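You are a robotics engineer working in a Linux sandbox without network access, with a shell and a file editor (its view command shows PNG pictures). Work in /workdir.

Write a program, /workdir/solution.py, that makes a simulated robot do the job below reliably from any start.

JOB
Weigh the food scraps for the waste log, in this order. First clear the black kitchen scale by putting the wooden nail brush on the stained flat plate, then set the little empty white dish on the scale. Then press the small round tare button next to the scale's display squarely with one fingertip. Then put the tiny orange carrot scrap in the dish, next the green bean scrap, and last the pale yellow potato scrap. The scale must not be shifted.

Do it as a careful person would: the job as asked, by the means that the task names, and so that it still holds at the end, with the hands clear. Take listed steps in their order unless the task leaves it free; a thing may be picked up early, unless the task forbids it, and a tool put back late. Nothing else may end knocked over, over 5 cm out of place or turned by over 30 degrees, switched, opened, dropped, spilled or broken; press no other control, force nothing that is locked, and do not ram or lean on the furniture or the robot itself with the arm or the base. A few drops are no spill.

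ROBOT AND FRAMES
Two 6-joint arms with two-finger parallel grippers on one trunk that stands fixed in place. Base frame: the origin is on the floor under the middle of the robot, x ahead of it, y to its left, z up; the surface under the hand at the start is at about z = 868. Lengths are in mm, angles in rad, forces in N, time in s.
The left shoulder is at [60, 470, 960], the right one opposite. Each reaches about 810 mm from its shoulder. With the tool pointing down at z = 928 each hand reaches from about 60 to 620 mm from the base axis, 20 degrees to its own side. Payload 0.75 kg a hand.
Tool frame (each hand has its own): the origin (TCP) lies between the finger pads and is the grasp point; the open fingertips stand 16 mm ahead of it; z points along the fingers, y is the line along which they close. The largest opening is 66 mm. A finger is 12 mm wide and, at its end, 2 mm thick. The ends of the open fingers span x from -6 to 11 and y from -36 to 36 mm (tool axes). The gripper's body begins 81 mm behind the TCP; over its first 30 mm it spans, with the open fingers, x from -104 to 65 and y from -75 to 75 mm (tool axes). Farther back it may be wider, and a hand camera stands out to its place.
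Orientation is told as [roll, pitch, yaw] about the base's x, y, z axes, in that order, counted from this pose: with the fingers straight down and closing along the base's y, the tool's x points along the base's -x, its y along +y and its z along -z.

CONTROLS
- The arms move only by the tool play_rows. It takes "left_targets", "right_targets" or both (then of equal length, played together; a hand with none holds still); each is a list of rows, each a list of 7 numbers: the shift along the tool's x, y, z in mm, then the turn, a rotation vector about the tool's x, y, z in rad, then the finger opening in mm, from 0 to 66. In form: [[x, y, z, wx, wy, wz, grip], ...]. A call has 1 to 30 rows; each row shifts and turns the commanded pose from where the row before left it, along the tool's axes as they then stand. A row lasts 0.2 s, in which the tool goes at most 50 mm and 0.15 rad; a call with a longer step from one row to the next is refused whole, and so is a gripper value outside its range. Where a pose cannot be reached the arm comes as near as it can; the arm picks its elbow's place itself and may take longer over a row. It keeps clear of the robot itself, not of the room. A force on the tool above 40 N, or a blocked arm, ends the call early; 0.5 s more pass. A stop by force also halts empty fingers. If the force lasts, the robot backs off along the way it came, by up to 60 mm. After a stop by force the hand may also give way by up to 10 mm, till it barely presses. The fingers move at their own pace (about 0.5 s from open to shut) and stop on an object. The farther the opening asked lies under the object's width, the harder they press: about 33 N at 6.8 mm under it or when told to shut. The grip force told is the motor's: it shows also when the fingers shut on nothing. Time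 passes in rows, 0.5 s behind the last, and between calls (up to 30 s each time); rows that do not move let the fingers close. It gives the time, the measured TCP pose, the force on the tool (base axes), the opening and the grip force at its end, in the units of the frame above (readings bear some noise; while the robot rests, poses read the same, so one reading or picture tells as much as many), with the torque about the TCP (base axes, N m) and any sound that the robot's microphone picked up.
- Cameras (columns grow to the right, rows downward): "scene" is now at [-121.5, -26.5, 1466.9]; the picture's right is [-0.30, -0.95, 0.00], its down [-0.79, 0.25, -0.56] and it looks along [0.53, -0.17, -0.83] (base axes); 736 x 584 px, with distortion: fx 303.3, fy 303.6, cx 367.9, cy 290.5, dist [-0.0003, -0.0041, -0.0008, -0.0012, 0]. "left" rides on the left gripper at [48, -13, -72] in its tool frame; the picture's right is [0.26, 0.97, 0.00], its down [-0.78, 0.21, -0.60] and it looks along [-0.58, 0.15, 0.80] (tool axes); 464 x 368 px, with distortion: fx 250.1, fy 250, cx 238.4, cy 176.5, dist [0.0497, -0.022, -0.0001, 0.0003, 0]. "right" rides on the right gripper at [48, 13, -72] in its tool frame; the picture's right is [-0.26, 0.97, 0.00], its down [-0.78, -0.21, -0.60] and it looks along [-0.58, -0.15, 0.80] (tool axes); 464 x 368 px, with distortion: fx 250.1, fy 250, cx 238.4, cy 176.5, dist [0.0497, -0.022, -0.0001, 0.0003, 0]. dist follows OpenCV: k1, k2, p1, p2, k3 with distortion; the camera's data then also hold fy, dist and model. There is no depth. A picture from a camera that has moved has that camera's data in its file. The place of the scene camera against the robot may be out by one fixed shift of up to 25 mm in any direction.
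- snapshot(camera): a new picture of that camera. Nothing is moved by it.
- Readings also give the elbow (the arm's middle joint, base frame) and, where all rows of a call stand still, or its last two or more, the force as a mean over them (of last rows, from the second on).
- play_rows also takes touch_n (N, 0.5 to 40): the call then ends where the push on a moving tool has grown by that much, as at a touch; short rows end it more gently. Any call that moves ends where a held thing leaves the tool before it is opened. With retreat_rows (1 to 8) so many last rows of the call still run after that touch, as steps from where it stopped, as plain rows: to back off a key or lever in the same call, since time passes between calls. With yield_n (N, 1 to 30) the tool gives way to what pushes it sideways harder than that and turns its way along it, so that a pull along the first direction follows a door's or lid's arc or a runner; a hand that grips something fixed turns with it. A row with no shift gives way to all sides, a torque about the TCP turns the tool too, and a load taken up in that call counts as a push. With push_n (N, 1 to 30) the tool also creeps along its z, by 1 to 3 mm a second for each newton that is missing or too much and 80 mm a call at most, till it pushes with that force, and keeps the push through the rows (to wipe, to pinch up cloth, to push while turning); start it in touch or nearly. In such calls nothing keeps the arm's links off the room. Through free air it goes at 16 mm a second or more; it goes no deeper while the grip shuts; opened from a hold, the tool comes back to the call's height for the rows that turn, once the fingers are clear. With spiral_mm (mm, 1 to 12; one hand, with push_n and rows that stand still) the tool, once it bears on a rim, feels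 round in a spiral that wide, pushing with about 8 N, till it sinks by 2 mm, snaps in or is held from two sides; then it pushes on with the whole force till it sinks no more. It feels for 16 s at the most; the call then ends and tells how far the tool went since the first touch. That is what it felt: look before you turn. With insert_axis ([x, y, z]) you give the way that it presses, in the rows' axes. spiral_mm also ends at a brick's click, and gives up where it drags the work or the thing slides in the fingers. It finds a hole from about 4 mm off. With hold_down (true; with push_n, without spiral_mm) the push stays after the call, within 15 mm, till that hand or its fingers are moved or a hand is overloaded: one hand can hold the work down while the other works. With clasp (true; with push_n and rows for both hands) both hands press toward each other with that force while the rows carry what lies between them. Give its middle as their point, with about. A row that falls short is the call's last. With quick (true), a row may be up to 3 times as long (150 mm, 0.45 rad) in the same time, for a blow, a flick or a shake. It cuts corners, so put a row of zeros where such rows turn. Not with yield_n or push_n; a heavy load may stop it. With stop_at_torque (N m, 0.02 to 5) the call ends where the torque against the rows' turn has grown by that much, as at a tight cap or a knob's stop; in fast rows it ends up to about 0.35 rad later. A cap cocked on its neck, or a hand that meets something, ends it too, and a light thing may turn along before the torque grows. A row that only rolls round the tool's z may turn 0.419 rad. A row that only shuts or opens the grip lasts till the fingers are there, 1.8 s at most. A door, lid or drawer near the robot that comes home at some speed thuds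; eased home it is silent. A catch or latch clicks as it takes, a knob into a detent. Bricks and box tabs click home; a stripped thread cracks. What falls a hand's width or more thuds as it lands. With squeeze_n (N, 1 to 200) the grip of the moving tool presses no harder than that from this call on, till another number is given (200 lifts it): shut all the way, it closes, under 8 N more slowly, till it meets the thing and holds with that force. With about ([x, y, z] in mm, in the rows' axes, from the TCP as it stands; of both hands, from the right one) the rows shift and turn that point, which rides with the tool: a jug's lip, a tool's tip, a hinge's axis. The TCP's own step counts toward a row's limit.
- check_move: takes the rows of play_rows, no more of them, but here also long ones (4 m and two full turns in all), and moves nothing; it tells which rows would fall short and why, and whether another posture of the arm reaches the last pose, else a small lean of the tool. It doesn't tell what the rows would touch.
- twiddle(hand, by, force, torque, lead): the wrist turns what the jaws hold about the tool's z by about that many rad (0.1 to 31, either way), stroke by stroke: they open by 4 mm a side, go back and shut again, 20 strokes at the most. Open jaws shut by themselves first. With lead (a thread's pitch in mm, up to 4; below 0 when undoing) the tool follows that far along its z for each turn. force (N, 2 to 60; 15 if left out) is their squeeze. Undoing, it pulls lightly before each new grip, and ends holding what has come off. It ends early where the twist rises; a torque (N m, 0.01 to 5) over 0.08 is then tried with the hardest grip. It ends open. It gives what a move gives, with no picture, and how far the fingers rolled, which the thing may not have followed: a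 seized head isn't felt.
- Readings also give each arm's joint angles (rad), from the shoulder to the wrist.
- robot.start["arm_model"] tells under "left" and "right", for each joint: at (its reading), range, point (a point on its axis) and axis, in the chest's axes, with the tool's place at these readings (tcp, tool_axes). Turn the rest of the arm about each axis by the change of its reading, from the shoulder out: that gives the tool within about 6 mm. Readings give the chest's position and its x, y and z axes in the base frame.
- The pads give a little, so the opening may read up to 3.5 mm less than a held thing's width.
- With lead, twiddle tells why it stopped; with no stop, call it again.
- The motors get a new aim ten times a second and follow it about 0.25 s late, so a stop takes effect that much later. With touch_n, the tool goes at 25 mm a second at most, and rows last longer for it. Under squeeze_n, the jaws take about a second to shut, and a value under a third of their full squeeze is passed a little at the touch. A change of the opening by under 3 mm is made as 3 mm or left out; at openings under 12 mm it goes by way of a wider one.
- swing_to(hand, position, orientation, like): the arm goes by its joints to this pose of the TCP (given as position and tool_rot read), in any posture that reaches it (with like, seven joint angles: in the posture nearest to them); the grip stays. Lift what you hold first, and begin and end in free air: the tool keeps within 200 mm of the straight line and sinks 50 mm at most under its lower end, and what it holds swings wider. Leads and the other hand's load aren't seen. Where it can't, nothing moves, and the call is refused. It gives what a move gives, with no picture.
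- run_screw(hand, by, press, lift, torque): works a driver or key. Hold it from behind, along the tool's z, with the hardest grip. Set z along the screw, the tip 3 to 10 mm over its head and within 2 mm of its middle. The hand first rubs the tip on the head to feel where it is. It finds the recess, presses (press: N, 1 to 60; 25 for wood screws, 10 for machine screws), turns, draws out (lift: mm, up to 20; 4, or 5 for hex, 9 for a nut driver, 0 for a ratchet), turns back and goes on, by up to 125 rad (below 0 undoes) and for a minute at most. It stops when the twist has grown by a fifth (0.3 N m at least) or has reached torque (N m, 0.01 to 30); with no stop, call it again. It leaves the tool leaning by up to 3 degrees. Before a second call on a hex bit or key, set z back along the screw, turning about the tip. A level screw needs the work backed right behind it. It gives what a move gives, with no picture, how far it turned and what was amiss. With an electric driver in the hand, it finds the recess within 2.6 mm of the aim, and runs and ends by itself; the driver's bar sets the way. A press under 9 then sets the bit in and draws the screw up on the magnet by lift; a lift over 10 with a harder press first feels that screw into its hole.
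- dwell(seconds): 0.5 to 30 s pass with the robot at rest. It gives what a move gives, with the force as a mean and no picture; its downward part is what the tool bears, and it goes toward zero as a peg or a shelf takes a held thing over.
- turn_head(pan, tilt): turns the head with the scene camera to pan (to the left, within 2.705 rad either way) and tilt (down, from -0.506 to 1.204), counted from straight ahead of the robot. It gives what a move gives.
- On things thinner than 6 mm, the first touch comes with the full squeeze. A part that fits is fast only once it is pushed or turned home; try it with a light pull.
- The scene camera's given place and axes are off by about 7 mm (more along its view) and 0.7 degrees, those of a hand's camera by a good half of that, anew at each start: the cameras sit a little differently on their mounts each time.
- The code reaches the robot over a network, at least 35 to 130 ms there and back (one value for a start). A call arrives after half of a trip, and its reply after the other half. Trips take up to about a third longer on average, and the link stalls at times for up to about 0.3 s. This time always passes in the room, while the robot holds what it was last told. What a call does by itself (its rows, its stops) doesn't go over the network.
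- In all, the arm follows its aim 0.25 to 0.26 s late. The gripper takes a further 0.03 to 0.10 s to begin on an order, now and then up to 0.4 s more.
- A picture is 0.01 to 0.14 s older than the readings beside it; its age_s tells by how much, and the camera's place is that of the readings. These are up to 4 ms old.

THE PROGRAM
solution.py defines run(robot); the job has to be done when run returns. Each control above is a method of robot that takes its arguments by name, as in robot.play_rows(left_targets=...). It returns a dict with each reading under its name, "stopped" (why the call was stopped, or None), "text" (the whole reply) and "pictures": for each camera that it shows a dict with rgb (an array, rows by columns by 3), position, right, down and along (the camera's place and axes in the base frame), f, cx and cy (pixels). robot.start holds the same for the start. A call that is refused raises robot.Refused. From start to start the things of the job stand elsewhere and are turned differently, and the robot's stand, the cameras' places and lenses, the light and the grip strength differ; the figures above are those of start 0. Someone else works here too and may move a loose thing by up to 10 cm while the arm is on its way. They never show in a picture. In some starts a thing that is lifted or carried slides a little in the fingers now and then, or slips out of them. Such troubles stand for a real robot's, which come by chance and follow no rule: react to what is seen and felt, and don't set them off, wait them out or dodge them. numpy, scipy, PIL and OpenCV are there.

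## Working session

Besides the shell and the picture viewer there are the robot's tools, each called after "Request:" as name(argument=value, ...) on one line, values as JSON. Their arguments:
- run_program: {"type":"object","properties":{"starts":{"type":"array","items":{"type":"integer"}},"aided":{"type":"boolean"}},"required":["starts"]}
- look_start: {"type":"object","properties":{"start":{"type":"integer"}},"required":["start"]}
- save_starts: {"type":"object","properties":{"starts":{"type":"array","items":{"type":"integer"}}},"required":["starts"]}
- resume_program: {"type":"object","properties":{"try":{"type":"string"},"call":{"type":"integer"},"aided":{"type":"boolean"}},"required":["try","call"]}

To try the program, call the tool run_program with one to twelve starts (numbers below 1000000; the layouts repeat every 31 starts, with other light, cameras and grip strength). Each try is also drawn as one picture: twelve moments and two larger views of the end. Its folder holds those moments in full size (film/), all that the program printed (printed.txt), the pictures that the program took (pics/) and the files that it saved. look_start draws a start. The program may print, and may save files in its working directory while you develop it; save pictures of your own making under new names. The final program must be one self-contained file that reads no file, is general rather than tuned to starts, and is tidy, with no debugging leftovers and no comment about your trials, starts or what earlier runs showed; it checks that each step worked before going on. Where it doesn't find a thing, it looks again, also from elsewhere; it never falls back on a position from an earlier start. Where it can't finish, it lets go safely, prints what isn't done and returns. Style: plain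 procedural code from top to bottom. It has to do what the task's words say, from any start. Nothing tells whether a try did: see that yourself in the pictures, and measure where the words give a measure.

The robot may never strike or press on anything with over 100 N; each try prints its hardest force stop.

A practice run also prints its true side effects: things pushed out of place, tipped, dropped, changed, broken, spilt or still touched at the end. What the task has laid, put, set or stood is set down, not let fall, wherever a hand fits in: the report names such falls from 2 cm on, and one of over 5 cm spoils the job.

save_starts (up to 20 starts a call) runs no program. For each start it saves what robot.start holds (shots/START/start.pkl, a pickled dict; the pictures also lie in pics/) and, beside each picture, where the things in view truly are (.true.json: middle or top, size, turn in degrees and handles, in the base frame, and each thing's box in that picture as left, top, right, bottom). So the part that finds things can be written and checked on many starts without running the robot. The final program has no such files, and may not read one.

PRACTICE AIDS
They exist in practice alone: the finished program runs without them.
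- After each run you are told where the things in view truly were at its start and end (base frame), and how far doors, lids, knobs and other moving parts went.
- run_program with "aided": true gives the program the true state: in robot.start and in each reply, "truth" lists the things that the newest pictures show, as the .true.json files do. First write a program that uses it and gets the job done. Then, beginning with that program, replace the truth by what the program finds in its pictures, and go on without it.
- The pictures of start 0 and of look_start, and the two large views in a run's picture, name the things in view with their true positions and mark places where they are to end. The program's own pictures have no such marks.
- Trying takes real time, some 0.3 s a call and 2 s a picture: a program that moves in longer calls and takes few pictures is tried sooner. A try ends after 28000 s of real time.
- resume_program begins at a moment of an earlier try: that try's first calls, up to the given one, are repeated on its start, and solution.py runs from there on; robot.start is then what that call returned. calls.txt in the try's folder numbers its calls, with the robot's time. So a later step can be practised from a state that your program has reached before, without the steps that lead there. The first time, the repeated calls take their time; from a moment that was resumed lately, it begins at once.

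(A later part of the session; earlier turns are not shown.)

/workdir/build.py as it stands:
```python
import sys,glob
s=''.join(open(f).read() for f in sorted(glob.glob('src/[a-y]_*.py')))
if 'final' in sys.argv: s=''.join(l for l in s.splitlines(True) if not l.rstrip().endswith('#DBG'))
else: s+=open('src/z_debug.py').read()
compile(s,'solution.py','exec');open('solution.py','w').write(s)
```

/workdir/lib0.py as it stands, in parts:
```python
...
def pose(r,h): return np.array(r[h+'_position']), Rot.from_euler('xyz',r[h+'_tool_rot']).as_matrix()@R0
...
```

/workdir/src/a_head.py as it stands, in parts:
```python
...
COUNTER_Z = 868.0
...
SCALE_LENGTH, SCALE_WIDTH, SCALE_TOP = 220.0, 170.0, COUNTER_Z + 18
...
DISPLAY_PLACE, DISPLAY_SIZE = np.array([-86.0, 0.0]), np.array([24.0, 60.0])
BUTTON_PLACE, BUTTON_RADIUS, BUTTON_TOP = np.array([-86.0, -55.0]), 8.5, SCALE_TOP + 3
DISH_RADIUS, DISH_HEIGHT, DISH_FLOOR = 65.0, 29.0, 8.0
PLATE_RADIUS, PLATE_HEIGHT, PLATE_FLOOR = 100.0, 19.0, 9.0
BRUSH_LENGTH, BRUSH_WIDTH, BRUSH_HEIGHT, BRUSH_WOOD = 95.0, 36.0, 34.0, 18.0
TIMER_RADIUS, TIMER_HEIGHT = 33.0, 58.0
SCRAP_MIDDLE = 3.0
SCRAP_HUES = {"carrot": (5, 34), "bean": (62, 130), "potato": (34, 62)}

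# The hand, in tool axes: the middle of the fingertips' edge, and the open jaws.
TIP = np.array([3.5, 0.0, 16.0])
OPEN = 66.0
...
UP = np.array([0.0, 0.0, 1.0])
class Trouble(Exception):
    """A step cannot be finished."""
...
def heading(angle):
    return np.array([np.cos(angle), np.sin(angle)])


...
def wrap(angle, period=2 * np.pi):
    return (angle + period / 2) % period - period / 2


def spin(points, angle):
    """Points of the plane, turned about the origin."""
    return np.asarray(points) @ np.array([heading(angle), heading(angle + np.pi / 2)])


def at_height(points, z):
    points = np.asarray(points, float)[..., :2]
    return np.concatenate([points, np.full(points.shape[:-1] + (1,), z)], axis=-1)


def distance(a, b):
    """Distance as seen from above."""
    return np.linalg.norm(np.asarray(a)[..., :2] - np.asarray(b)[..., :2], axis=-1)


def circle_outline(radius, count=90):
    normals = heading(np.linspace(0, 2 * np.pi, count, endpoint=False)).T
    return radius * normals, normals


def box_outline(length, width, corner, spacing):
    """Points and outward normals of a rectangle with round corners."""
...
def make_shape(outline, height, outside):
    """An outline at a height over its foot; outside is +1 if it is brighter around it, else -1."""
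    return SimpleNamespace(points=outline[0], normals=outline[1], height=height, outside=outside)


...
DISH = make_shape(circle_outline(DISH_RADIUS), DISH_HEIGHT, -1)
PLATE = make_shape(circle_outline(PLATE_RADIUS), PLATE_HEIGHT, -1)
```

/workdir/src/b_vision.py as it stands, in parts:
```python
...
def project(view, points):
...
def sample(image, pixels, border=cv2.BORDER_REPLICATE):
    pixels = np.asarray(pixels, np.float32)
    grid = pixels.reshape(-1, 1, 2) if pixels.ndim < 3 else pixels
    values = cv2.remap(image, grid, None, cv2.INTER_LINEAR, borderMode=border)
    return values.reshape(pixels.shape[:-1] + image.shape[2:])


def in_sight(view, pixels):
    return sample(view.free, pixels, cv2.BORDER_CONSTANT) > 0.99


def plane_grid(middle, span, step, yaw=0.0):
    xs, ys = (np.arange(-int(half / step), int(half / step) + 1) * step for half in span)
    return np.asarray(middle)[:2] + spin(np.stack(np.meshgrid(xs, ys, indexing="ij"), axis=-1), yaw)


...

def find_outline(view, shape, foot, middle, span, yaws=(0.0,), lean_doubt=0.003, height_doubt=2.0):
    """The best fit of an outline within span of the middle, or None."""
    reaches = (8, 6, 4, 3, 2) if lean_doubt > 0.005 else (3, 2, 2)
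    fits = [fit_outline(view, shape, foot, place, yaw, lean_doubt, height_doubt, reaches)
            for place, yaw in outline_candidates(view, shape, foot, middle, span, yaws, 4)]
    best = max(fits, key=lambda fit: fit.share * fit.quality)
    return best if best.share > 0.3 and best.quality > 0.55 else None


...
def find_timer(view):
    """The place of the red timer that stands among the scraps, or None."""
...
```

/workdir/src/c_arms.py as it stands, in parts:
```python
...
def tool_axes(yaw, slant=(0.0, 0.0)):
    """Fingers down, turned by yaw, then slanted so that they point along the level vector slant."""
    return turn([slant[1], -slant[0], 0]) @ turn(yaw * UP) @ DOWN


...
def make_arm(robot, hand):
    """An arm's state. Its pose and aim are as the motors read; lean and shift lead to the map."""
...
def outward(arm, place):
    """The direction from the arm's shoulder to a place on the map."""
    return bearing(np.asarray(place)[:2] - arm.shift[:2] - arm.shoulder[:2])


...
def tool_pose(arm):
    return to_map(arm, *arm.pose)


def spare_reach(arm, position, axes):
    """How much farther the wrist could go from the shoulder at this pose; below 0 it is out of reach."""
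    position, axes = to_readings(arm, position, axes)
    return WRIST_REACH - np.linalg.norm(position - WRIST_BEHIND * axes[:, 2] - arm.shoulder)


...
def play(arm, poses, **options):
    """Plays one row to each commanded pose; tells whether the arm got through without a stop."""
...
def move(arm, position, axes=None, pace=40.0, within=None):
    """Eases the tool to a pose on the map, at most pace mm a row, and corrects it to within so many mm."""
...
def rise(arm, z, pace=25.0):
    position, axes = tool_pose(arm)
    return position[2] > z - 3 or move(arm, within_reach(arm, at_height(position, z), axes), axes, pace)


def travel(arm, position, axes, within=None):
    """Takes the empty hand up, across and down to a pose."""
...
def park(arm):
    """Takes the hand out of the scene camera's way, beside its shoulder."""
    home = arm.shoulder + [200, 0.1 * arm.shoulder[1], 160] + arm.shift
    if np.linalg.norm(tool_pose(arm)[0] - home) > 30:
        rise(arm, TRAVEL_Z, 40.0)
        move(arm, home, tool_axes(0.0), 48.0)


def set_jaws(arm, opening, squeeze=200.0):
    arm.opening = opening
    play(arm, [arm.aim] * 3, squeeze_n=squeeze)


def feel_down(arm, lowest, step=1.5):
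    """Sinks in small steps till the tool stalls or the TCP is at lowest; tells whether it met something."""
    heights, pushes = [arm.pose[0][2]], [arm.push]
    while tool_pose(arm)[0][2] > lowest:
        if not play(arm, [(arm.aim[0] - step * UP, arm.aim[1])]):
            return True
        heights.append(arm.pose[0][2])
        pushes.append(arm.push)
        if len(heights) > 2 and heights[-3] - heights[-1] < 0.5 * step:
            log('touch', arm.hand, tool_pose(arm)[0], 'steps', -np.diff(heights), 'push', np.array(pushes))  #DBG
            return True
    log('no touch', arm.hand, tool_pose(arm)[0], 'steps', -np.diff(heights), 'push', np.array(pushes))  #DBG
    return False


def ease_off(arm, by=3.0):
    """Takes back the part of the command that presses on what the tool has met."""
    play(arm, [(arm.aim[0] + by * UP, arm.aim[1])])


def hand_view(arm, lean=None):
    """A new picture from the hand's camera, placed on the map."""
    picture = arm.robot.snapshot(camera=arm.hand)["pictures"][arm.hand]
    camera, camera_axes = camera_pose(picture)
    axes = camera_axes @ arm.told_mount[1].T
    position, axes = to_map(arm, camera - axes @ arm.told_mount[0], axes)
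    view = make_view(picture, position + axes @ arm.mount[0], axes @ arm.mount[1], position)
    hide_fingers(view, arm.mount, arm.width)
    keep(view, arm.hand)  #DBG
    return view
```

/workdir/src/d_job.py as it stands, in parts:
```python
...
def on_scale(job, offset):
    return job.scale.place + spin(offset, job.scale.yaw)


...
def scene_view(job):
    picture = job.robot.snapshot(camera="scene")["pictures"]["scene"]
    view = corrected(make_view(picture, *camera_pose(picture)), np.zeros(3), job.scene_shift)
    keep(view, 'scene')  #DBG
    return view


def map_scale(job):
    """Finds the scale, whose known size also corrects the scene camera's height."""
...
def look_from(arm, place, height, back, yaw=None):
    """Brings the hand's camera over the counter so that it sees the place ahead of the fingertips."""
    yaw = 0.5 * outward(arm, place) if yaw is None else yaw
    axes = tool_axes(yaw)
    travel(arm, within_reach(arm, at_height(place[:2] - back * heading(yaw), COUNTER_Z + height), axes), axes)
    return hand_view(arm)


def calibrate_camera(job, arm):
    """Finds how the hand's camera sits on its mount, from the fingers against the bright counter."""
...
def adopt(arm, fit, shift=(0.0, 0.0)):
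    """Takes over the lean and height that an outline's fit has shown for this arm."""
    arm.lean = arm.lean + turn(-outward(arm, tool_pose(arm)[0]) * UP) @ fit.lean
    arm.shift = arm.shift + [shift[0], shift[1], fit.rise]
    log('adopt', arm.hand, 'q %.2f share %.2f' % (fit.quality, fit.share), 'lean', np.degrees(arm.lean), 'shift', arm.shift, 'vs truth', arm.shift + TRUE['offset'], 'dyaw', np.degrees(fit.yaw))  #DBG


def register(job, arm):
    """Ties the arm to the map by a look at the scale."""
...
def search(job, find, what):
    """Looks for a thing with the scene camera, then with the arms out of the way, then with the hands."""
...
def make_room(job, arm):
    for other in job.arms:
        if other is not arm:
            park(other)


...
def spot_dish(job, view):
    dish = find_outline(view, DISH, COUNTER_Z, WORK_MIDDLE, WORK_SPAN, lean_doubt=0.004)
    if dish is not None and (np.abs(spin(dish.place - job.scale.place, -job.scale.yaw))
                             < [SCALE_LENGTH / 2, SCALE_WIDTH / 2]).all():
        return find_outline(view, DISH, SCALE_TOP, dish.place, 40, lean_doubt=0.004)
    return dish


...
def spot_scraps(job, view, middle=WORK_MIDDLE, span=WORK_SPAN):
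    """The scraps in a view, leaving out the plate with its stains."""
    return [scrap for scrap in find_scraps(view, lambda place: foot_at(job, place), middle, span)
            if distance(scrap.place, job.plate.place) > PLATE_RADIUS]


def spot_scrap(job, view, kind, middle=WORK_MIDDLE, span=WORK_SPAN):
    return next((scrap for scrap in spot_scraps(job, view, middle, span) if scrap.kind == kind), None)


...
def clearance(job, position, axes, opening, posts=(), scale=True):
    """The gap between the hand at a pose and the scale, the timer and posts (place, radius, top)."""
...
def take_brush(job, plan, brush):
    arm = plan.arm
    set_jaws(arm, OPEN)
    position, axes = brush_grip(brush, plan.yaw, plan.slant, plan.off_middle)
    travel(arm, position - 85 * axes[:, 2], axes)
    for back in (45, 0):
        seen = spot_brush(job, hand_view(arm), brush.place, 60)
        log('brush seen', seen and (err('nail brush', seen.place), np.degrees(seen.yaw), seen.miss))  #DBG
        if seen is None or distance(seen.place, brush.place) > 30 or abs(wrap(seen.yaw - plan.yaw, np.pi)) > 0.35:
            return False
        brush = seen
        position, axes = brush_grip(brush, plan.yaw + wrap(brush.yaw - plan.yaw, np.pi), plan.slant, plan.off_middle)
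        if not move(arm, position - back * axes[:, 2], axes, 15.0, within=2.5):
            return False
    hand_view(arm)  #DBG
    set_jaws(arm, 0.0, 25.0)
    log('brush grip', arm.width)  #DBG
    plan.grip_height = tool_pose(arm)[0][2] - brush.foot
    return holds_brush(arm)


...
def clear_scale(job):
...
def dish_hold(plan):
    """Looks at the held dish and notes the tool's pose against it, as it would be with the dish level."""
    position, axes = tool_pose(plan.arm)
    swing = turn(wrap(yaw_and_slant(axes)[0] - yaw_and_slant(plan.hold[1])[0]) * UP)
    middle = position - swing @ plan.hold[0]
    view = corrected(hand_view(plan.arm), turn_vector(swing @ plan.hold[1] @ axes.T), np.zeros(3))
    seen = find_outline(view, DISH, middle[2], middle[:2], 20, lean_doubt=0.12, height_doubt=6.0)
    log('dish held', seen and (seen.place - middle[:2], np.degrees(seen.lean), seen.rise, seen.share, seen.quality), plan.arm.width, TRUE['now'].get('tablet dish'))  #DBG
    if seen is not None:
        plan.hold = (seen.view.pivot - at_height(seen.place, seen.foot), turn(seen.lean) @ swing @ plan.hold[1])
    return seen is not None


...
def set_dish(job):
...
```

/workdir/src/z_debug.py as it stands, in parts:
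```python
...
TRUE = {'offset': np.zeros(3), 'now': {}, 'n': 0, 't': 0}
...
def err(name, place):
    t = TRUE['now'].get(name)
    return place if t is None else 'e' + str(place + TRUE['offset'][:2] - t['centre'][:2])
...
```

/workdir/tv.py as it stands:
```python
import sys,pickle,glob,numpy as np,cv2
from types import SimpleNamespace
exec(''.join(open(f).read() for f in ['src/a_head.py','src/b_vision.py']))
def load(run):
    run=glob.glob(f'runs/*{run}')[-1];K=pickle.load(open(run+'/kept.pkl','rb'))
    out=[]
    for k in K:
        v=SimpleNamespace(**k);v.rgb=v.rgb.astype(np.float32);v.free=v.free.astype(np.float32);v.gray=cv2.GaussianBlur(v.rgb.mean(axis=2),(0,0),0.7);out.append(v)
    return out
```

View /workdir/v/a.png

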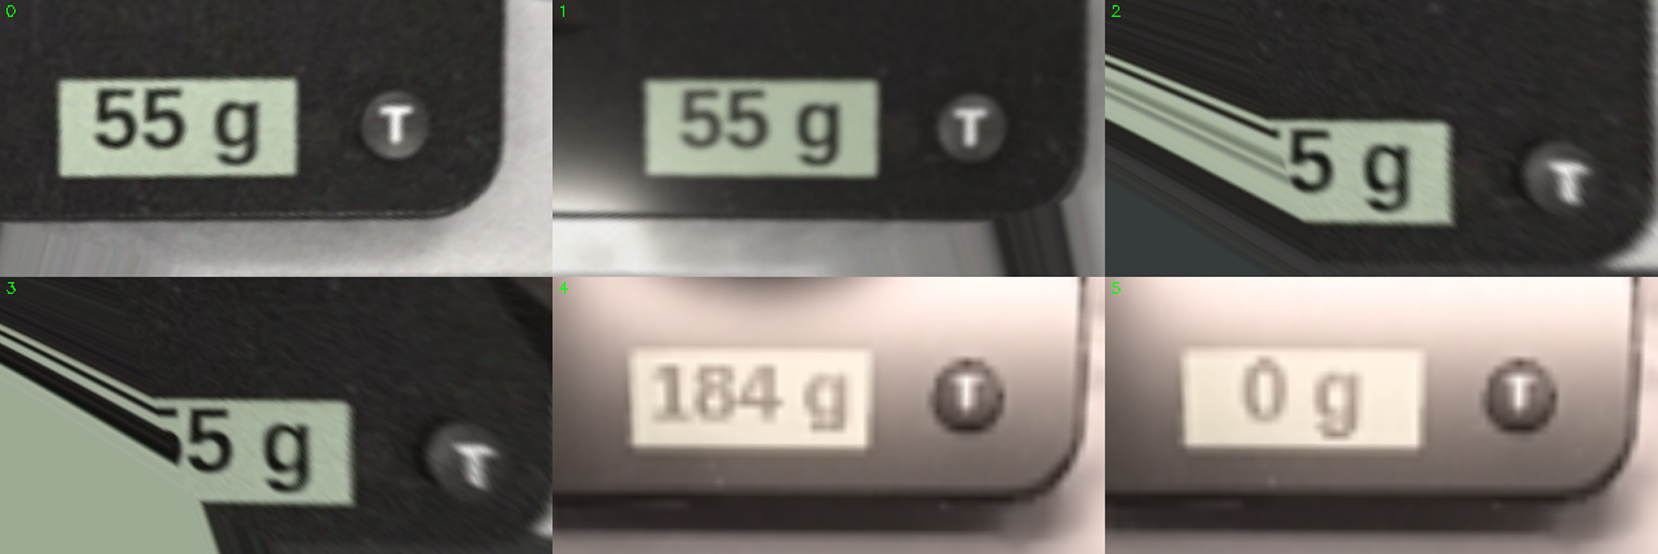

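```bash
cd /workdir && python3 - <<'E'
import re
def sub(f,a,b,c=1):
    s=open(f).read(); assert a in s,(f,a); open(f,'w').write(s.replace(a,b,c))
sub('src/a_head.py','PLATE_RADIUS, PLATE_HEIGHT, PLATE_FLOOR = 100.0, 19.0, 9.0','PLATE_RADIUS, PLATE_HEIGHT, PLATE_FLOOR = 100.0, 19.0, 6.0')
sub('src/a_head.py','SCRAP_MIDDLE = 3.0','SCRAP_RADIUS, SCRAP_MIDDLE = 9.0, 3.0')
sub('src/a_head.py','''# The hand, in tool axes: the middle of the fingertips' edge, and the open jaws.
TIP = np.array([3.5, 0.0, 16.0])''','''# The hand, in tool axes: the middle and the ends of the fingertips' edge, and the open jaws.
TIP = np.array([3.5, 0.0, 16.0])
TIP_ENDS = np.array([[-1.4, 0.0, 16.0], [8.3, 0.0, 16.0]])''')
sub('src/a_head.py','''PLATE = make_shape(circle_outline(PLATE_RADIUS), PLATE_HEIGHT, -1)
''','''PLATE = make_shape(circle_outline(PLATE_RADIUS), PLATE_HEIGHT, -1)
DISPLAY = make_shape(box_outline(*DISPLAY_SIZE, 0.5, 2), 0.0, -1)
''')
sub('src/b_vision.py','''def find_outline(view, shape, foot, middle, span, yaws=(0.0,), lean_doubt=0.003, height_doubt=2.0):''','''def find_outline(view, shape, foot, middle, span, yaws=(0.0,), lean_doubt=0.003, height_doubt=2.0, share=0.3):''')
sub('src/b_vision.py','best.share > 0.3 and','best.share > share and')
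s=open('src/b_vision.py').read()
s+='''# ---------------------------------------------------------------- the tare button and the display

def find_button(view, middle, yaw):
    """The place of the button near the middle, by the white T on its cap, or None."""
    step = 0.4
    x, y = np.moveaxis(plane_grid([0, 0], [7, 7], step), -1, 0)
    letter = ((np.abs(x - 3.9) < 1.1) & (np.abs(y) < 4.1)) | ((np.abs(x - 0.3) < 4.7) & (np.abs(y) < 1.2))
    letter = cv2.GaussianBlur(letter.astype(np.float32), (0, 0), 0.6 / step)
    grid = plane_grid(middle, [27, 22], step, yaw)
    top = sample(view.gray, project(view, at_height(grid, BUTTON_TOP)))
    scores = cv2.matchTemplate(top, letter, cv2.TM_CCOEFF_NORMED)
    i, j = np.unravel_index(scores.argmax(), scores.shape)
    log('button score', scores.max())  #DBG
    return grid[i + len(letter) // 2, j + len(letter) // 2] if scores.max() > 0.7 else None


def text_width(view, middle, yaw):
    """How wide the display's text is, or None if it cannot be read in this view."""
    display = find_outline(view, DISPLAY, SCALE_TOP, middle, 18, (yaw,), height_doubt=8.0, share=0.6)
    if display is None:
        return None
    step = 0.5
    pixels = project(display.view, at_height(plane_grid(display.place, [8, 27.5], step, display.yaw), SCALE_TOP))
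    face = sample(view.gray, pixels)
    ink = np.percentile(face, 85) - face.min(axis=0)
    if not in_sight(view, pixels).all() or ink.max() < 20:
        return None
    return step * np.ptp(np.nonzero(ink > 0.5 * ink.max())[0])


'''
open('src/b_vision.py','w').write(s)

sub('src/c_arms.py',open('src/c_arms.py').read().split('def feel_down')[1].split('def hand_view')[0],'''(arm, lowest, step=1.5):
    """Sinks in small steps till the tool stalls or the TCP is at lowest; tells whether it met something."""
    heights, pushes = [arm.pose[0][2]], [arm.push]
    while tool_pose(arm)[0][2] > lowest:
        if not play(arm, [(arm.aim[0] - step * UP, arm.aim[1])]):
            return True
        heights.append(arm.pose[0][2])
        pushes.append(arm.push)
        sunk = -np.diff(heights)
        patience = 2 if sunk.max() > 0.65 * step else 5
        if len(sunk) >= patience and sunk[-patience:].mean() < 0.22 * step:
            log('touch', arm.hand, tool_pose(arm)[0], 'steps', -np.diff(heights), 'push', np.array(pushes))  #DBG
            return True
    log('no touch', arm.hand, tool_pose(arm)[0], 'steps', -np.diff(heights), 'push', np.array(pushes))  #DBG
    return False


def ease_off(arm, by=6.0):
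    """Takes back the part of the command that presses on what the tool has met."""
    play(arm, [(arm.aim[0] + by * UP, arm.aim[1])])


''')
sub('src/c_arms.py','def hand_view(arm, lean=None):','def hand_view(arm):')

sub('src/d_job.py','''    travel(arm, position - 85 * axes[:, 2], axes)
    for back in (40, 0):
        seen = find_outline(hand_view(arm), DISH, dish.foot, dish.place, 50, lean_doubt=0.04, height_doubt=8.0)
        log('dish seen', seen and (err('tablet dish', seen.place), seen.share))  #DBG
        if seen is None or distance(seen.place, dish.place) > 30:
            return False
        dish = seen
        adopt(arm, dish)
''','''    travel(arm, position - 110 * axes[:, 2] + 25 * axes[:, 0], axes)
    for back, lean_doubt, height_doubt, share in ((40, 0.03, 6.0, 0.3), (0, 0.008, 1.5, 0.17)):
        seen = find_outline(hand_view(arm), DISH, dish.foot, dish.place, 50, (0.0,), lean_doubt, height_doubt, share)
        log('dish seen', seen and (err('tablet dish', seen.place), seen.share))  #DBG
        if seen is None or distance(seen.place, dish.place) > 30:
            return False
        dish = seen
        adopt(arm, dish)
''')
sub('src/d_job.py','lean_doubt=0.12, height_doubt=6.0)','lean_doubt=0.12, height_doubt=4.0, share=0.12)')
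open('src/e_rest.py','w').write('''# ---------------------------------------------------------------- the tare button

def fingertip_pose(place, yaw, height):
    """The upright tool's pose that has its left fingertip, the jaws open, so far over the button."""
    axes = tool_axes(yaw)
    return at_height(place, BUTTON_TOP + height) - axes @ (TIP + [0, OPEN / 2 + 1, 0]), axes


def reads_zero(job, arm):
    """Whether the display shows a single digit, as against the dish's three; None if it is not legible."""
    middle = on_scale(job, DISPLAY_PLACE)
    for height, back, turned in ((85, 5, 0.0), (110, 25, 0.5), (110, -15, -0.5), (130, 0, 1.0)):
        width = text_width(look_from(arm, middle, height, back, job.scale.yaw + turned), middle, job.scale.yaw)
        log('text', width)  #DBG
        if width is not None:
            return width < 0.58 * DISPLAY_SIZE[1]
    return None


def press_button(job, arm, yaw, firmness):
    """Steers one fingertip over the button by sight, then presses it straight down."""
    place = on_scale(job, BUTTON_PLACE)
    travel(arm, *fingertip_pose(place, yaw, 60))
    for height in (22, 9):
        place = find_button(hand_view(arm), place, job.scale.yaw)
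        log('button', place is not None and err('kitchen scale tare button', place))  #DBG
        if place is None or not move(arm, *fingertip_pose(place, yaw, height), 12.0, within=1.2):
            return False
    hand_view(arm)  #DBG
    met = feel_down(arm, fingertip_pose(place, yaw, -12)[0][2])
    if met:
        play(arm, [(arm.aim[0] - firmness * UP, arm.aim[1])] * 2)
    log('pressed', tool_pose(arm)[0] - fingertip_pose(place, yaw, 0)[0], arm.push)  #DBG
    hand_view(arm); log('button now', TRUE['now'].get('kitchen scale tare button', {}).get('now'))  #DBG
    move(arm, *fingertip_pose(place, yaw, 45), 10.0)
    return met


def tare(job):
    button = on_scale(job, BUTTON_PLACE)
    arm = min(job.arms, key=lambda arm: distance(arm.shoulder, button))
    make_room(job, arm)
    set_jaws(arm, OPEN)
    firmness = 2.0
    for turned in (0.0, -0.4, 0.3, -0.8, 0.0, -0.4):
        if press_button(job, arm, job.scale.yaw + turned, firmness):
            if reads_zero(job, arm):
                return
            firmness += 2.5
        else:
            register(job, arm)
    raise Trouble("the display does not show zero")


# ---------------------------------------------------------------- the scraps go in the dish

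SCRAP_JAWS, SCRAP_SQUEEZE = 28.0, 4.0


def pinch_pose(place, z, yaw, slant):
    """The tool's pose that has a scrap at this place between the very tips, their lowest point at z."""
    axes = tool_axes(yaw, slant * heading(yaw))
    position = at_height(place - (axes @ (TIP + [7 * slant, 0, 0]))[:2], z)
    return position - (TIP_ENDS @ axes[2]).min() * UP, axes


def scrap_posts(scraps):
    return [(scrap.place, SCRAP_RADIUS, scrap.foot + 3 * SCRAP_MIDDLE) for scrap in scraps]


def crockery_posts(job):
    return [(job.dish.place, DISH_RADIUS, job.dish.foot + DISH_HEIGHT),
            (job.plate.place, PLATE_RADIUS, COUNTER_Z + PLATE_HEIGHT)]


def plan_pinch(job, arm, scrap, others):
    """The best way for this arm to pinch the scrap: across it, upright, in reach and clear of the rest."""
    posts = crockery_posts(job) + scrap_posts(others)
    plans = []
    for roll in np.radians(np.arange(-120, 121, 15)):
        yaw = outward(arm, scrap.place) + roll
        askew = abs(wrap(yaw - scrap.yaw, np.pi))
        for slant in np.radians([0, 10, 20, 28, 35, 42, -10, -20]):
            position, axes = pinch_pose(scrap.place, scrap.foot, yaw, slant)
            reach = spare_reach(arm, position + 45 * UP, axes)
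            room = clearance(job, position, axes, SCRAP_JAWS, posts, scale=scrap.foot < SCALE_TOP)
            merit = (min(reach, 0) * 5 + min(reach, 40) * 0.1 + min(room, 4) * 6 + min(room, 12)
                     - 6 * askew ** 2 - 22 * abs(slant) - 1.5 * abs(roll))
            plans.append(SimpleNamespace(yaw=yaw, slant=slant, reach=reach, room=room, merit=merit))
    return max(plans, key=lambda plan: plan.merit)


def plan_release(job, arm, inside):
    """The best free spot in the dish for this arm, and the tool's yaw and slant there."""
    floor = job.dish.foot + DISH_FLOOR
    wall = [(job.dish.place + (DISH_RADIUS - 8) * heading(angle), 8.0, job.dish.foot + DISH_HEIGHT)
            for angle in np.linspace(0, 2 * np.pi, 28, endpoint=False)]
    yaw = outward(arm, job.dish.place)
    plans = []
    for offset in ([16, 0], [-9, 17], [-9, -17], [0, 0], [-18, 0], [10, 22], [10, -22]):
        place = job.dish.place + spin(offset, yaw)
        apart = min((distance(place, scrap.place) for scrap in inside), default=30.0)
        for slant in np.radians([0, 10, 20, 28, 35, 40, 45]):
            position, axes = pinch_pose(place, floor + 2, yaw, slant)
            reach = spare_reach(arm, position + 35 * UP, axes)
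            room = clearance(job, position, axes, SCRAP_JAWS, wall, scale=False)
            merit = (min(reach, 0) * 5 + min(reach, 40) * 0.1 + min(room, 4) * 6 + min(room, 10)
                     + min(apart, 28) - 10 * slant + 0.02 * np.linalg.norm(offset))
            plans.append(SimpleNamespace(place=place, yaw=yaw, slant=slant, reach=reach, room=room, merit=merit))
    return max(plans, key=lambda plan: plan.merit)


def in_dish(job, scrap):
    return distance(scrap.place, job.dish.place) < DISH_RADIUS - 8


def plan_scrap(job, scrap, scraps):
    others = [other for other in scraps if distance(other.place, scrap.place) > 5]
    inside = [other for other in others if in_dish(job, other)]
    plans = [SimpleNamespace(arm=arm, kind=scrap.kind, pinch=plan_pinch(job, arm, scrap, others),
                             release=plan_release(job, arm, inside)) for arm in job.arms]
    plan = max(plans, key=lambda plan: plan.pinch.merit + plan.release.merit)
    if min(plan.pinch.reach, plan.release.reach) < -25:
        raise Trouble(f"the {scrap.kind} scrap is out of reach")
    return plan


def holds_scrap(arm):
    return 2.5 < arm.width < 20


def tips_height(arm):
    position, axes = tool_pose(arm)
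    return position[2] + (TIP_ENDS @ axes[2]).min()


def take_scrap(job, plan, scrap):
    """Closes in on the scrap by sight, feels for the top it lies on, and pinches it gently."""
    arm, yaw, slant = plan.arm, plan.pinch.yaw, plan.pinch.slant
    set_jaws(arm, SCRAP_JAWS)
    travel(arm, *pinch_pose(scrap.place, scrap.foot + 70, yaw, slant))
    for height in (22, 10, 8, 8, 8):
        seen = spot_scrap(job, hand_view(arm), plan.kind, scrap.place, 40)
        log('scrap seen', height, seen and (err(plan.kind + ' scrap', seen.place), seen.size, seen.hue, seen.strength, seen.whole))  #DBG
        if seen is None or distance(seen.place, scrap.place) > 22:
            return False
        scrap = seen
        position, axes = pinch_pose(scrap.place, scrap.foot, yaw, slant)
        along, across = spin((position - tool_pose(arm)[0])[:2], -yaw)
        log('off', along, across, tips_height(arm) - scrap.foot)  #DBG
        if tips_height(arm) < scrap.foot + 2:
            if abs(along) < 2.2 and abs(across) < 3.5:
                set_jaws(arm, 0.0, SCRAP_SQUEEZE)
                log('pinch', arm.width); hand_view(arm)  #DBG
                return holds_scrap(arm)
            rise(arm, position[2] + 12, 8.0)
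        if not move(arm, position + height * UP, axes, 12.0, within=1.2):
            return False
        if height <= 10:
            if not feel_down(arm, position[2] - 12):
                return False
            log('z fix', scrap.foot - tips_height(arm), arm.shift[2])  #DBG
            arm.shift = arm.shift + (scrap.foot - tips_height(arm)) * UP
            ease_off(arm)
    return False


def put_scrap(job, plan):
    arm, release = plan.arm, plan.release
    floor = job.dish.foot + DISH_FLOOR
    over = job.dish.foot + DISH_HEIGHT + 16
    carry = max(over, COUNTER_Z + TIMER_HEIGHT + 12)
    if not (rise(arm, tool_pose(arm)[0][2] + carry - tips_height(arm), 12.0) and holds_scrap(arm)):
        return
    hand_view(arm)  #DBG
    if not (move(arm, *pinch_pose(release.place, carry, release.yaw, release.slant), 25.0, within=4.0)
            and holds_scrap(arm)):
        return
    hand_view(arm)  #DBG
    position, axes = pinch_pose(release.place, floor, release.yaw, release.slant)
    if move(arm, position + 8 * UP, axes, 10.0) and feel_down(arm, position[2] - 6, 2.0):
        ease_off(arm)
    log('release at', tips_height(arm) - floor)  #DBG
    hand_view(arm)  #DBG


def weigh_scrap(job, kind):
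    for _ in range(8):
        job.dish = search(job, lambda view: spot_dish(job, view), "dish")
        scraps = search(job, lambda view: spot_scraps(job, view) if spot_scrap(job, view, kind) else None, kind + " scrap")
        scrap = next(scrap for scrap in scraps if scrap.kind == kind)
        log('scraps', kind, [(s.kind, err(s.kind + ' scrap', s.place), round(float(s.strength), 2)) for s in scraps])  #DBG
        if in_dish(job, scrap):
            return
        plan = plan_scrap(job, scrap, scraps)
        log('scrap plan', plan.arm.hand, np.degrees([plan.pinch.yaw, scrap.yaw, plan.pinch.slant, plan.release.slant]), 'reach', plan.pinch.reach, plan.release.reach, 'room', plan.pinch.room, plan.release.room)  #DBG
        make_room(job, plan.arm)
        if take_scrap(job, plan, scrap):
            put_scrap(job, plan)
        set_jaws(plan.arm, 22.0)
        rise(plan.arm, SCALE_TOP + 90, 12.0)
        hand_view(plan.arm)  #DBG
        park(plan.arm)
    raise Trouble(f"the {kind} scrap does not get into the dish")


def run(robot):
    job = SimpleNamespace(robot=robot, arms=[make_arm(robot, hand) for hand in ("left", "right")],
                          scene_shift=np.zeros(3), scale=None, plate=None, dish=None, timer=None)
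    for arm in job.arms:
        park(arm)
    map_scale(job)
    job.timer = find_timer(scene_view(job))
    for arm in job.arms:
        calibrate_camera(job, arm)
        register(job, arm)
        park(arm)
    clear_scale(job)
    set_dish(job)
    tare(job)
    for arm in job.arms:
        park(arm)
    for kind in SCRAP_HUES:
        weigh_scrap(job, kind)
''')
E
python3 build.py && cat > t1.py <<'E'
from tv import *
log=print
import tv;tv.log=print
K=load('007_start3')
sc=np.array([335.1,31.9])
for i in (2,3,7,27,16):
    v=K[i];print(i,find_button(v,sc+BUTTON_PLACE,0.0),text_width(v,sc+DISPLAY_PLACE,0.0))
E
python3 t1.py
```

```text
button score 0.91702646
2 [251.9 -17.1] 40.5
button score 0.9282168
3 [251.5 -23.9] 40.0
button score 0.8709424
7 [239.9 -31.9] None
button score 0.73839086
27 [252.3 -23.1] 47.0
button score 0.73920894
16 [252.3 -23.1] 29.0
```

Request:
run_program(starts=[3,0,26], aided=true)

```text
start 3: the program ran to its end; ended at 346 s after 258 calls; force stops 0; side effects: none; picture: runs/008_start3/film.png
truly, at the start (base frame, mm): nail brush middle [348.0, 39.0, 903.0], turned -90.0 degrees; used plate middle [647.0, 54.0, 878.0], turned 19.0 degrees; tablet dish middle [346.0, 227.0, 883.0], turned 107.0 degrees; kitchen scale pan top [348.0, 39.0, 886.0], turned -90.0 degrees; kitchen scale tare button middle [244.0, -16.0, 887.0], slid to -0.0 (shut 0.0, open 2.0); carrot scrap middle [402.0, -182.0, 871.0], turned -167.0 degrees; bean scrap middle [315.0, -96.0, 871.0], turned -33.0 degrees; potato scrap middle [378.0, -250.0, 871.0], turned 54.0 degrees; kitchen scale middle [330.0, 39.0, 877.0], turned -90.0 degrees; dial middle [290.0, -241.0, 916.0], turned to 0.0 degrees (shut 0.0, open 355.0);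 kitchen timer middle [290.0, -241.0, 885.0], turned -90.0 degrees; top bench drawer unit drawer middle [468.0, 300.0, 744.0], slid to 0.0 (shut 0.0, open 475.0)
truly, at the end (base frame, mm): nail brush middle [639.0, 72.0, 891.0], turned -35.0 degrees; used plate middle [646.0, 54.0, 878.0], turned 19.0 degrees; tablet dish middle [352.0, 45.0, 901.0], turned 84.0 degrees; kitchen scale pan top [348.0, 39.0, 886.0], turned -90.0 degrees; kitchen scale tare button middle [244.0, -16.0, 887.0], slid to -0.0 (shut 0.0, open 2.0); carrot scrap middle [356.0, 50.0, 897.0], turned -120.0 degrees; bean scrap middle [347.0, 33.0, 897.0], turned 56.0 degrees; potato scrap middle [378.0, -250.0, 871.0], turned 54.0 degrees; kitchen scale middle [330.0, 39.0, 877.0], turned -90.0 degrees; dial middle [290.0, -241.0, 916.0], turned to 0.0 degrees (shut 0.0, open 355.0); top bench drawer unit drawer middle [468.0, 300.0, 744.0], slid to 0.0 (shut 0.0, open 475.0); kitchen timer middle [290.0, -241.0, 885.0], turned -90.0 degrees; green wash button middle [809.0, 428.0, 936.0], slid to -0.0 (shut 0.0, open 4.0); belt switch middle [809.0, 485.0, 941.0], turned to 0.0 degrees (shut 0.0, open 50.0); red stop button middle [809.0, 387.0, 936.0], slid to -0.0 (shut 0.0, open 4.0); main switch middle [809.0, 546.0, 941.0], turned to 0.0 degrees (shut 0.0, open 90.0)
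truly, parts that move: kitchen scale tare button slides from 0 (shut) to 2 (open) mm: -0 at the start, -0 to 2 on the way, -0 at the end; dial turns from 0 (shut) to 355 (open) degrees: 0 at the start, 0 to 0 on the way, 0 at the end; top bench drawer unit drawer slides from 0 (shut) to 475 (open) mm: 0 at the start, 0 to 0 on the way, 0 at the end; second bench drawer unit drawer slides from 0 (shut) to 475 (open) mm: 0 at the start, 0 to 0 on the way, 0 at the end; red stop button slides from 0 (shut) to 4 (open) mm: -0 at the start, -0 to -0 on the way, -0 at the end; green wash button slides from 0 (shut) to 4 (open) mm: -0 at the start, -0 to -0 on the way, -0 at the end; left bench cupboard door turns from 0 (shut) to 108 (open) degrees: 0 at the start, 0 to 0 on the way, 0 at the end; belt switch turns from 0 (shut) to 50 (open) degrees: 0 at the start, 0 to 0 on the way, 0 at the end
Traceback (most recent call last):
  File "solution.py", line 1317, in run
    try: _run(_Proxy(robot))
         ~~~~^^^^^^^^^^^^^^^
  File "solution.py", line 1280, in run
    weigh_scrap(job, kind)
    ~~~~~~~~~~~^^^^^^^^^^^
  File "solution.py", line 1246, in weigh_scrap
    scraps = search(job, lambda view: spot_scraps(job, view) if spot_scrap(job, view, kind) else None, kind + " scrap")
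  File "solution.py", line 781, in search
    raise Trouble(f"the {what} was not found")
<run_path>.Trouble: the bean scrap was not found

start 0: the program ran to its end; ended at 336 s after 263 calls; force stops 0; side effects: none; picture: runs/008_start0/film.png
truly, at the start (base frame, mm): nail brush middle [342.0, -137.0, 903.0], turned -86.0 degrees; used plate middle [640.0, -128.0, 878.0], turned 53.0 degrees; tablet dish middle [407.0, 52.0, 883.0], turned -166.0 degrees; kitchen scale pan top [342.0, -137.0, 886.0], turned -86.0 degrees; kitchen scale tare button middle [242.0, -199.0, 887.0], slid to -0.0 (shut 0.0, open 2.0); carrot scrap middle [324.0, -388.0, 871.0], turned 53.0 degrees; bean scrap middle [388.0, -303.0, 871.0], turned 76.0 degrees; potato scrap middle [405.0, -484.0, 871.0], turned 180.0 degrees; kitchen scale middle [324.0, -138.0, 877.0], turned -86.0 degrees; dial middle [290.0, -454.0, 916.0], turned to 0.0 degrees (shut 0.0, open 355.0); kitchen timer middle [290.0, -454.0, 885.0], turned -90.0 degrees
truly, at the end (base frame, mm): nail brush middle [628.0, -135.0, 891.0], turned -151.0 degrees; used plate middle [640.0, -128.0, 878.0], turned 53.0 degrees; tablet dish middle [345.0, -118.0, 901.0], turned -176.0 degrees; kitchen scale pan top [342.0, -137.0, 886.0], turned -86.0 degrees; kitchen scale tare button middle [242.0, -199.0, 887.0], slid to -0.0 (shut 0.0, open 2.0); kitchen scale middle [324.0, -138.0, 877.0], turned -86.0 degrees; dial middle [290.0, -454.0, 916.0], turned to 0.0 degrees (shut 0.0, open 355.0); kitchen timer middle [290.0, -454.0, 885.0], turned -90.0 degrees; top bench drawer unit drawer middle [468.0, 100.0, 744.0], slid to 0.0 (shut 0.0, open 475.0); belt switch middle [809.0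, 285.0, 941.0], turned to 0.0 degrees (shut 0.0, open 50.0); main switch middle [809.0, 346.0, 941.0], turned to 0.0 degrees (shut 0.0, open 90.0); green wash button middle [809.0, 228.0, 936.0], slid to -0.0 (shut 0.0, open 4.0); red stop button middle [809.0, 187.0, 936.0], slid to -0.0 (shut 0.0, open 4.0)
truly, parts that move: kitchen scale tare button slides from 0 (shut) to 2 (open) mm: -0 at the start, -0 to 2.1 on the way, -0 at the end; dial turns from 0 (shut) to 355 (open) degrees: 0 at the start, 0 to 0 on the way, 0 at the end; top bench drawer unit drawer slides from 0 (shut) to 475 (open) mm: 0 at the start, 0 to 0 on the way, 0 at the end; second bench drawer unit drawer slides from 0 (shut) to 475 (open) mm: 0 at the start, 0 to 0 on the way, 0 at the end; red stop button slides from 0 (shut) to 4 (open) mm: -0 at the start, -0 to -0 on the way, -0 at the end; green wash button slides from 0 (shut) to 4 (open) mm: -0 at the start, -0 to -0 on the way, -0 at the end; left bench cupboard door turns from 0 (shut) to 108 (open) degrees: 0 at the start, 0 to 0 on the way, 0 at the end; belt switch turns from 0 (shut) to 50 (open) degrees: 0 at the start, 0 to 0 on the way, 0 at the end
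Traceback (most recent call last):
  File "solution.py", line 1317, in run
    try: _run(_Proxy(robot))
         ~~~~^^^^^^^^^^^^^^^
  File "solution.py", line 1280, in run
    weigh_scrap(job, kind)
    ~~~~~~~~~~~^^^^^^^^^^^
  File "solution.py", line 1246, in weigh_scrap
    scraps = search(job, lambda view: spot_scraps(job, view) if spot_scrap(job, view, kind) else None, kind + " scrap")
  File "solution.py", line 781, in search
    raise Trouble(f"the {what} was not found")
<run_path>.Trouble: the bean scrap was not found

start 26: the program ran to its end; ended at 618 s after 499 calls; force stops 0; side effects: none; picture: runs/008_start26/film.png
truly, at the start (base frame, mm): nail brush middle [398.0, 209.0, 903.0], turned -90.0 degrees; used plate middle [632.0, 244.0, 878.0], turned -94.0 degrees; tablet dish middle [398.0, 389.0, 883.0], turned -13.0 degrees; kitchen scale pan top [398.0, 209.0, 886.0], turned -90.0 degrees; kitchen scale tare button middle [294.0, 154.0, 887.0], slid to -0.0 (shut 0.0, open 2.0); carrot scrap middle [378.0, 101.0, 871.0], turned 131.0 degrees; bean scrap middle [447.0, -83.0, 871.0], turned 39.0 degrees; potato scrap middle [454.0, -26.0, 871.0], turned 154.0 degrees; kitchen scale middle [380.0, 209.0, 877.0], turned -90.0 degrees; dial middle [340.0, -71.0, 916.0], turned to 0.0 degrees (shut 0.0, open 355.0); kitchen timer middle [340.0, -71.0, 885.0], turned -90.0 degrees; top bench drawer unit drawer middle [518.0, 350.0, 744.0], slid to 0.0 (shut 0.0, open 475.0)
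truly, at the end (base frame, mm): nail brush middle [631.0, 248.0, 891.0], turned -23.0 degrees; used plate middle [632.0, 244.0, 878.0], turned -94.0 degrees; tablet dish middle [399.0, 210.0, 901.0], turned -29.0 degrees; kitchen scale pan top [398.0, 209.0, 886.0], turned -90.0 degrees; kitchen scale tare button middle [294.0, 154.0, 887.0], slid to -0.0 (shut 0.0, open 2.0); carrot scrap middle [378.0, 101.0, 871.0], turned 131.0 degrees; kitchen scale middle [380.0, 209.0, 877.0], turned -90.0 degrees
truly, parts that move: kitchen scale tare button slides from 0 (shut) to 2 (open) mm: -0 at the start, -0 to 2 on the way, -0 at the end; dial turns from 0 (shut) to 355 (open) degrees: 0 at the start, 0 to 0 on the way, 0 at the end; top bench drawer unit drawer slides from 0 (shut) to 475 (open) mm: 0 at the start, 0 to 0 on the way, 0 at the end; second bench drawer unit drawer slides from 0 (shut) to 475 (open) mm: 0 at the start, 0 to 0 on the way, 0 at the end; red stop button slides from 0 (shut) to 4 (open) mm: -0 at the start, -0 to -0 on the way, -0 at the end; green wash button slides from 0 (shut) to 4 (open) mm: -0 at the start, -0 to -0 on the way, -0 at the end; belt switch turns from 0 (shut) to 50 (open) degrees: 0 at the start, 0 to 0 on the way, 0 at the end; main switch turns from 0 (shut) to 90 (open) degrees: 0 at the start, 0 to 0 on the way, 0 at the end
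Traceback (most recent call last):
  File "solution.py", line 1317, in run
    try: _run(_Proxy(robot))
         ~~~~^^^^^^^^^^^^^^^
  File "solution.py", line 1280, in run
    weigh_scrap(job, kind)
    ~~~~~~~~~~~^^^^^^^^^^^
  File "solution.py", line 1260, in weigh_scrap
    raise Trouble(f"the {kind} scrap does not get into the dish")
<run_path>.Trouble: the carrot scrap does not get into the dish
```

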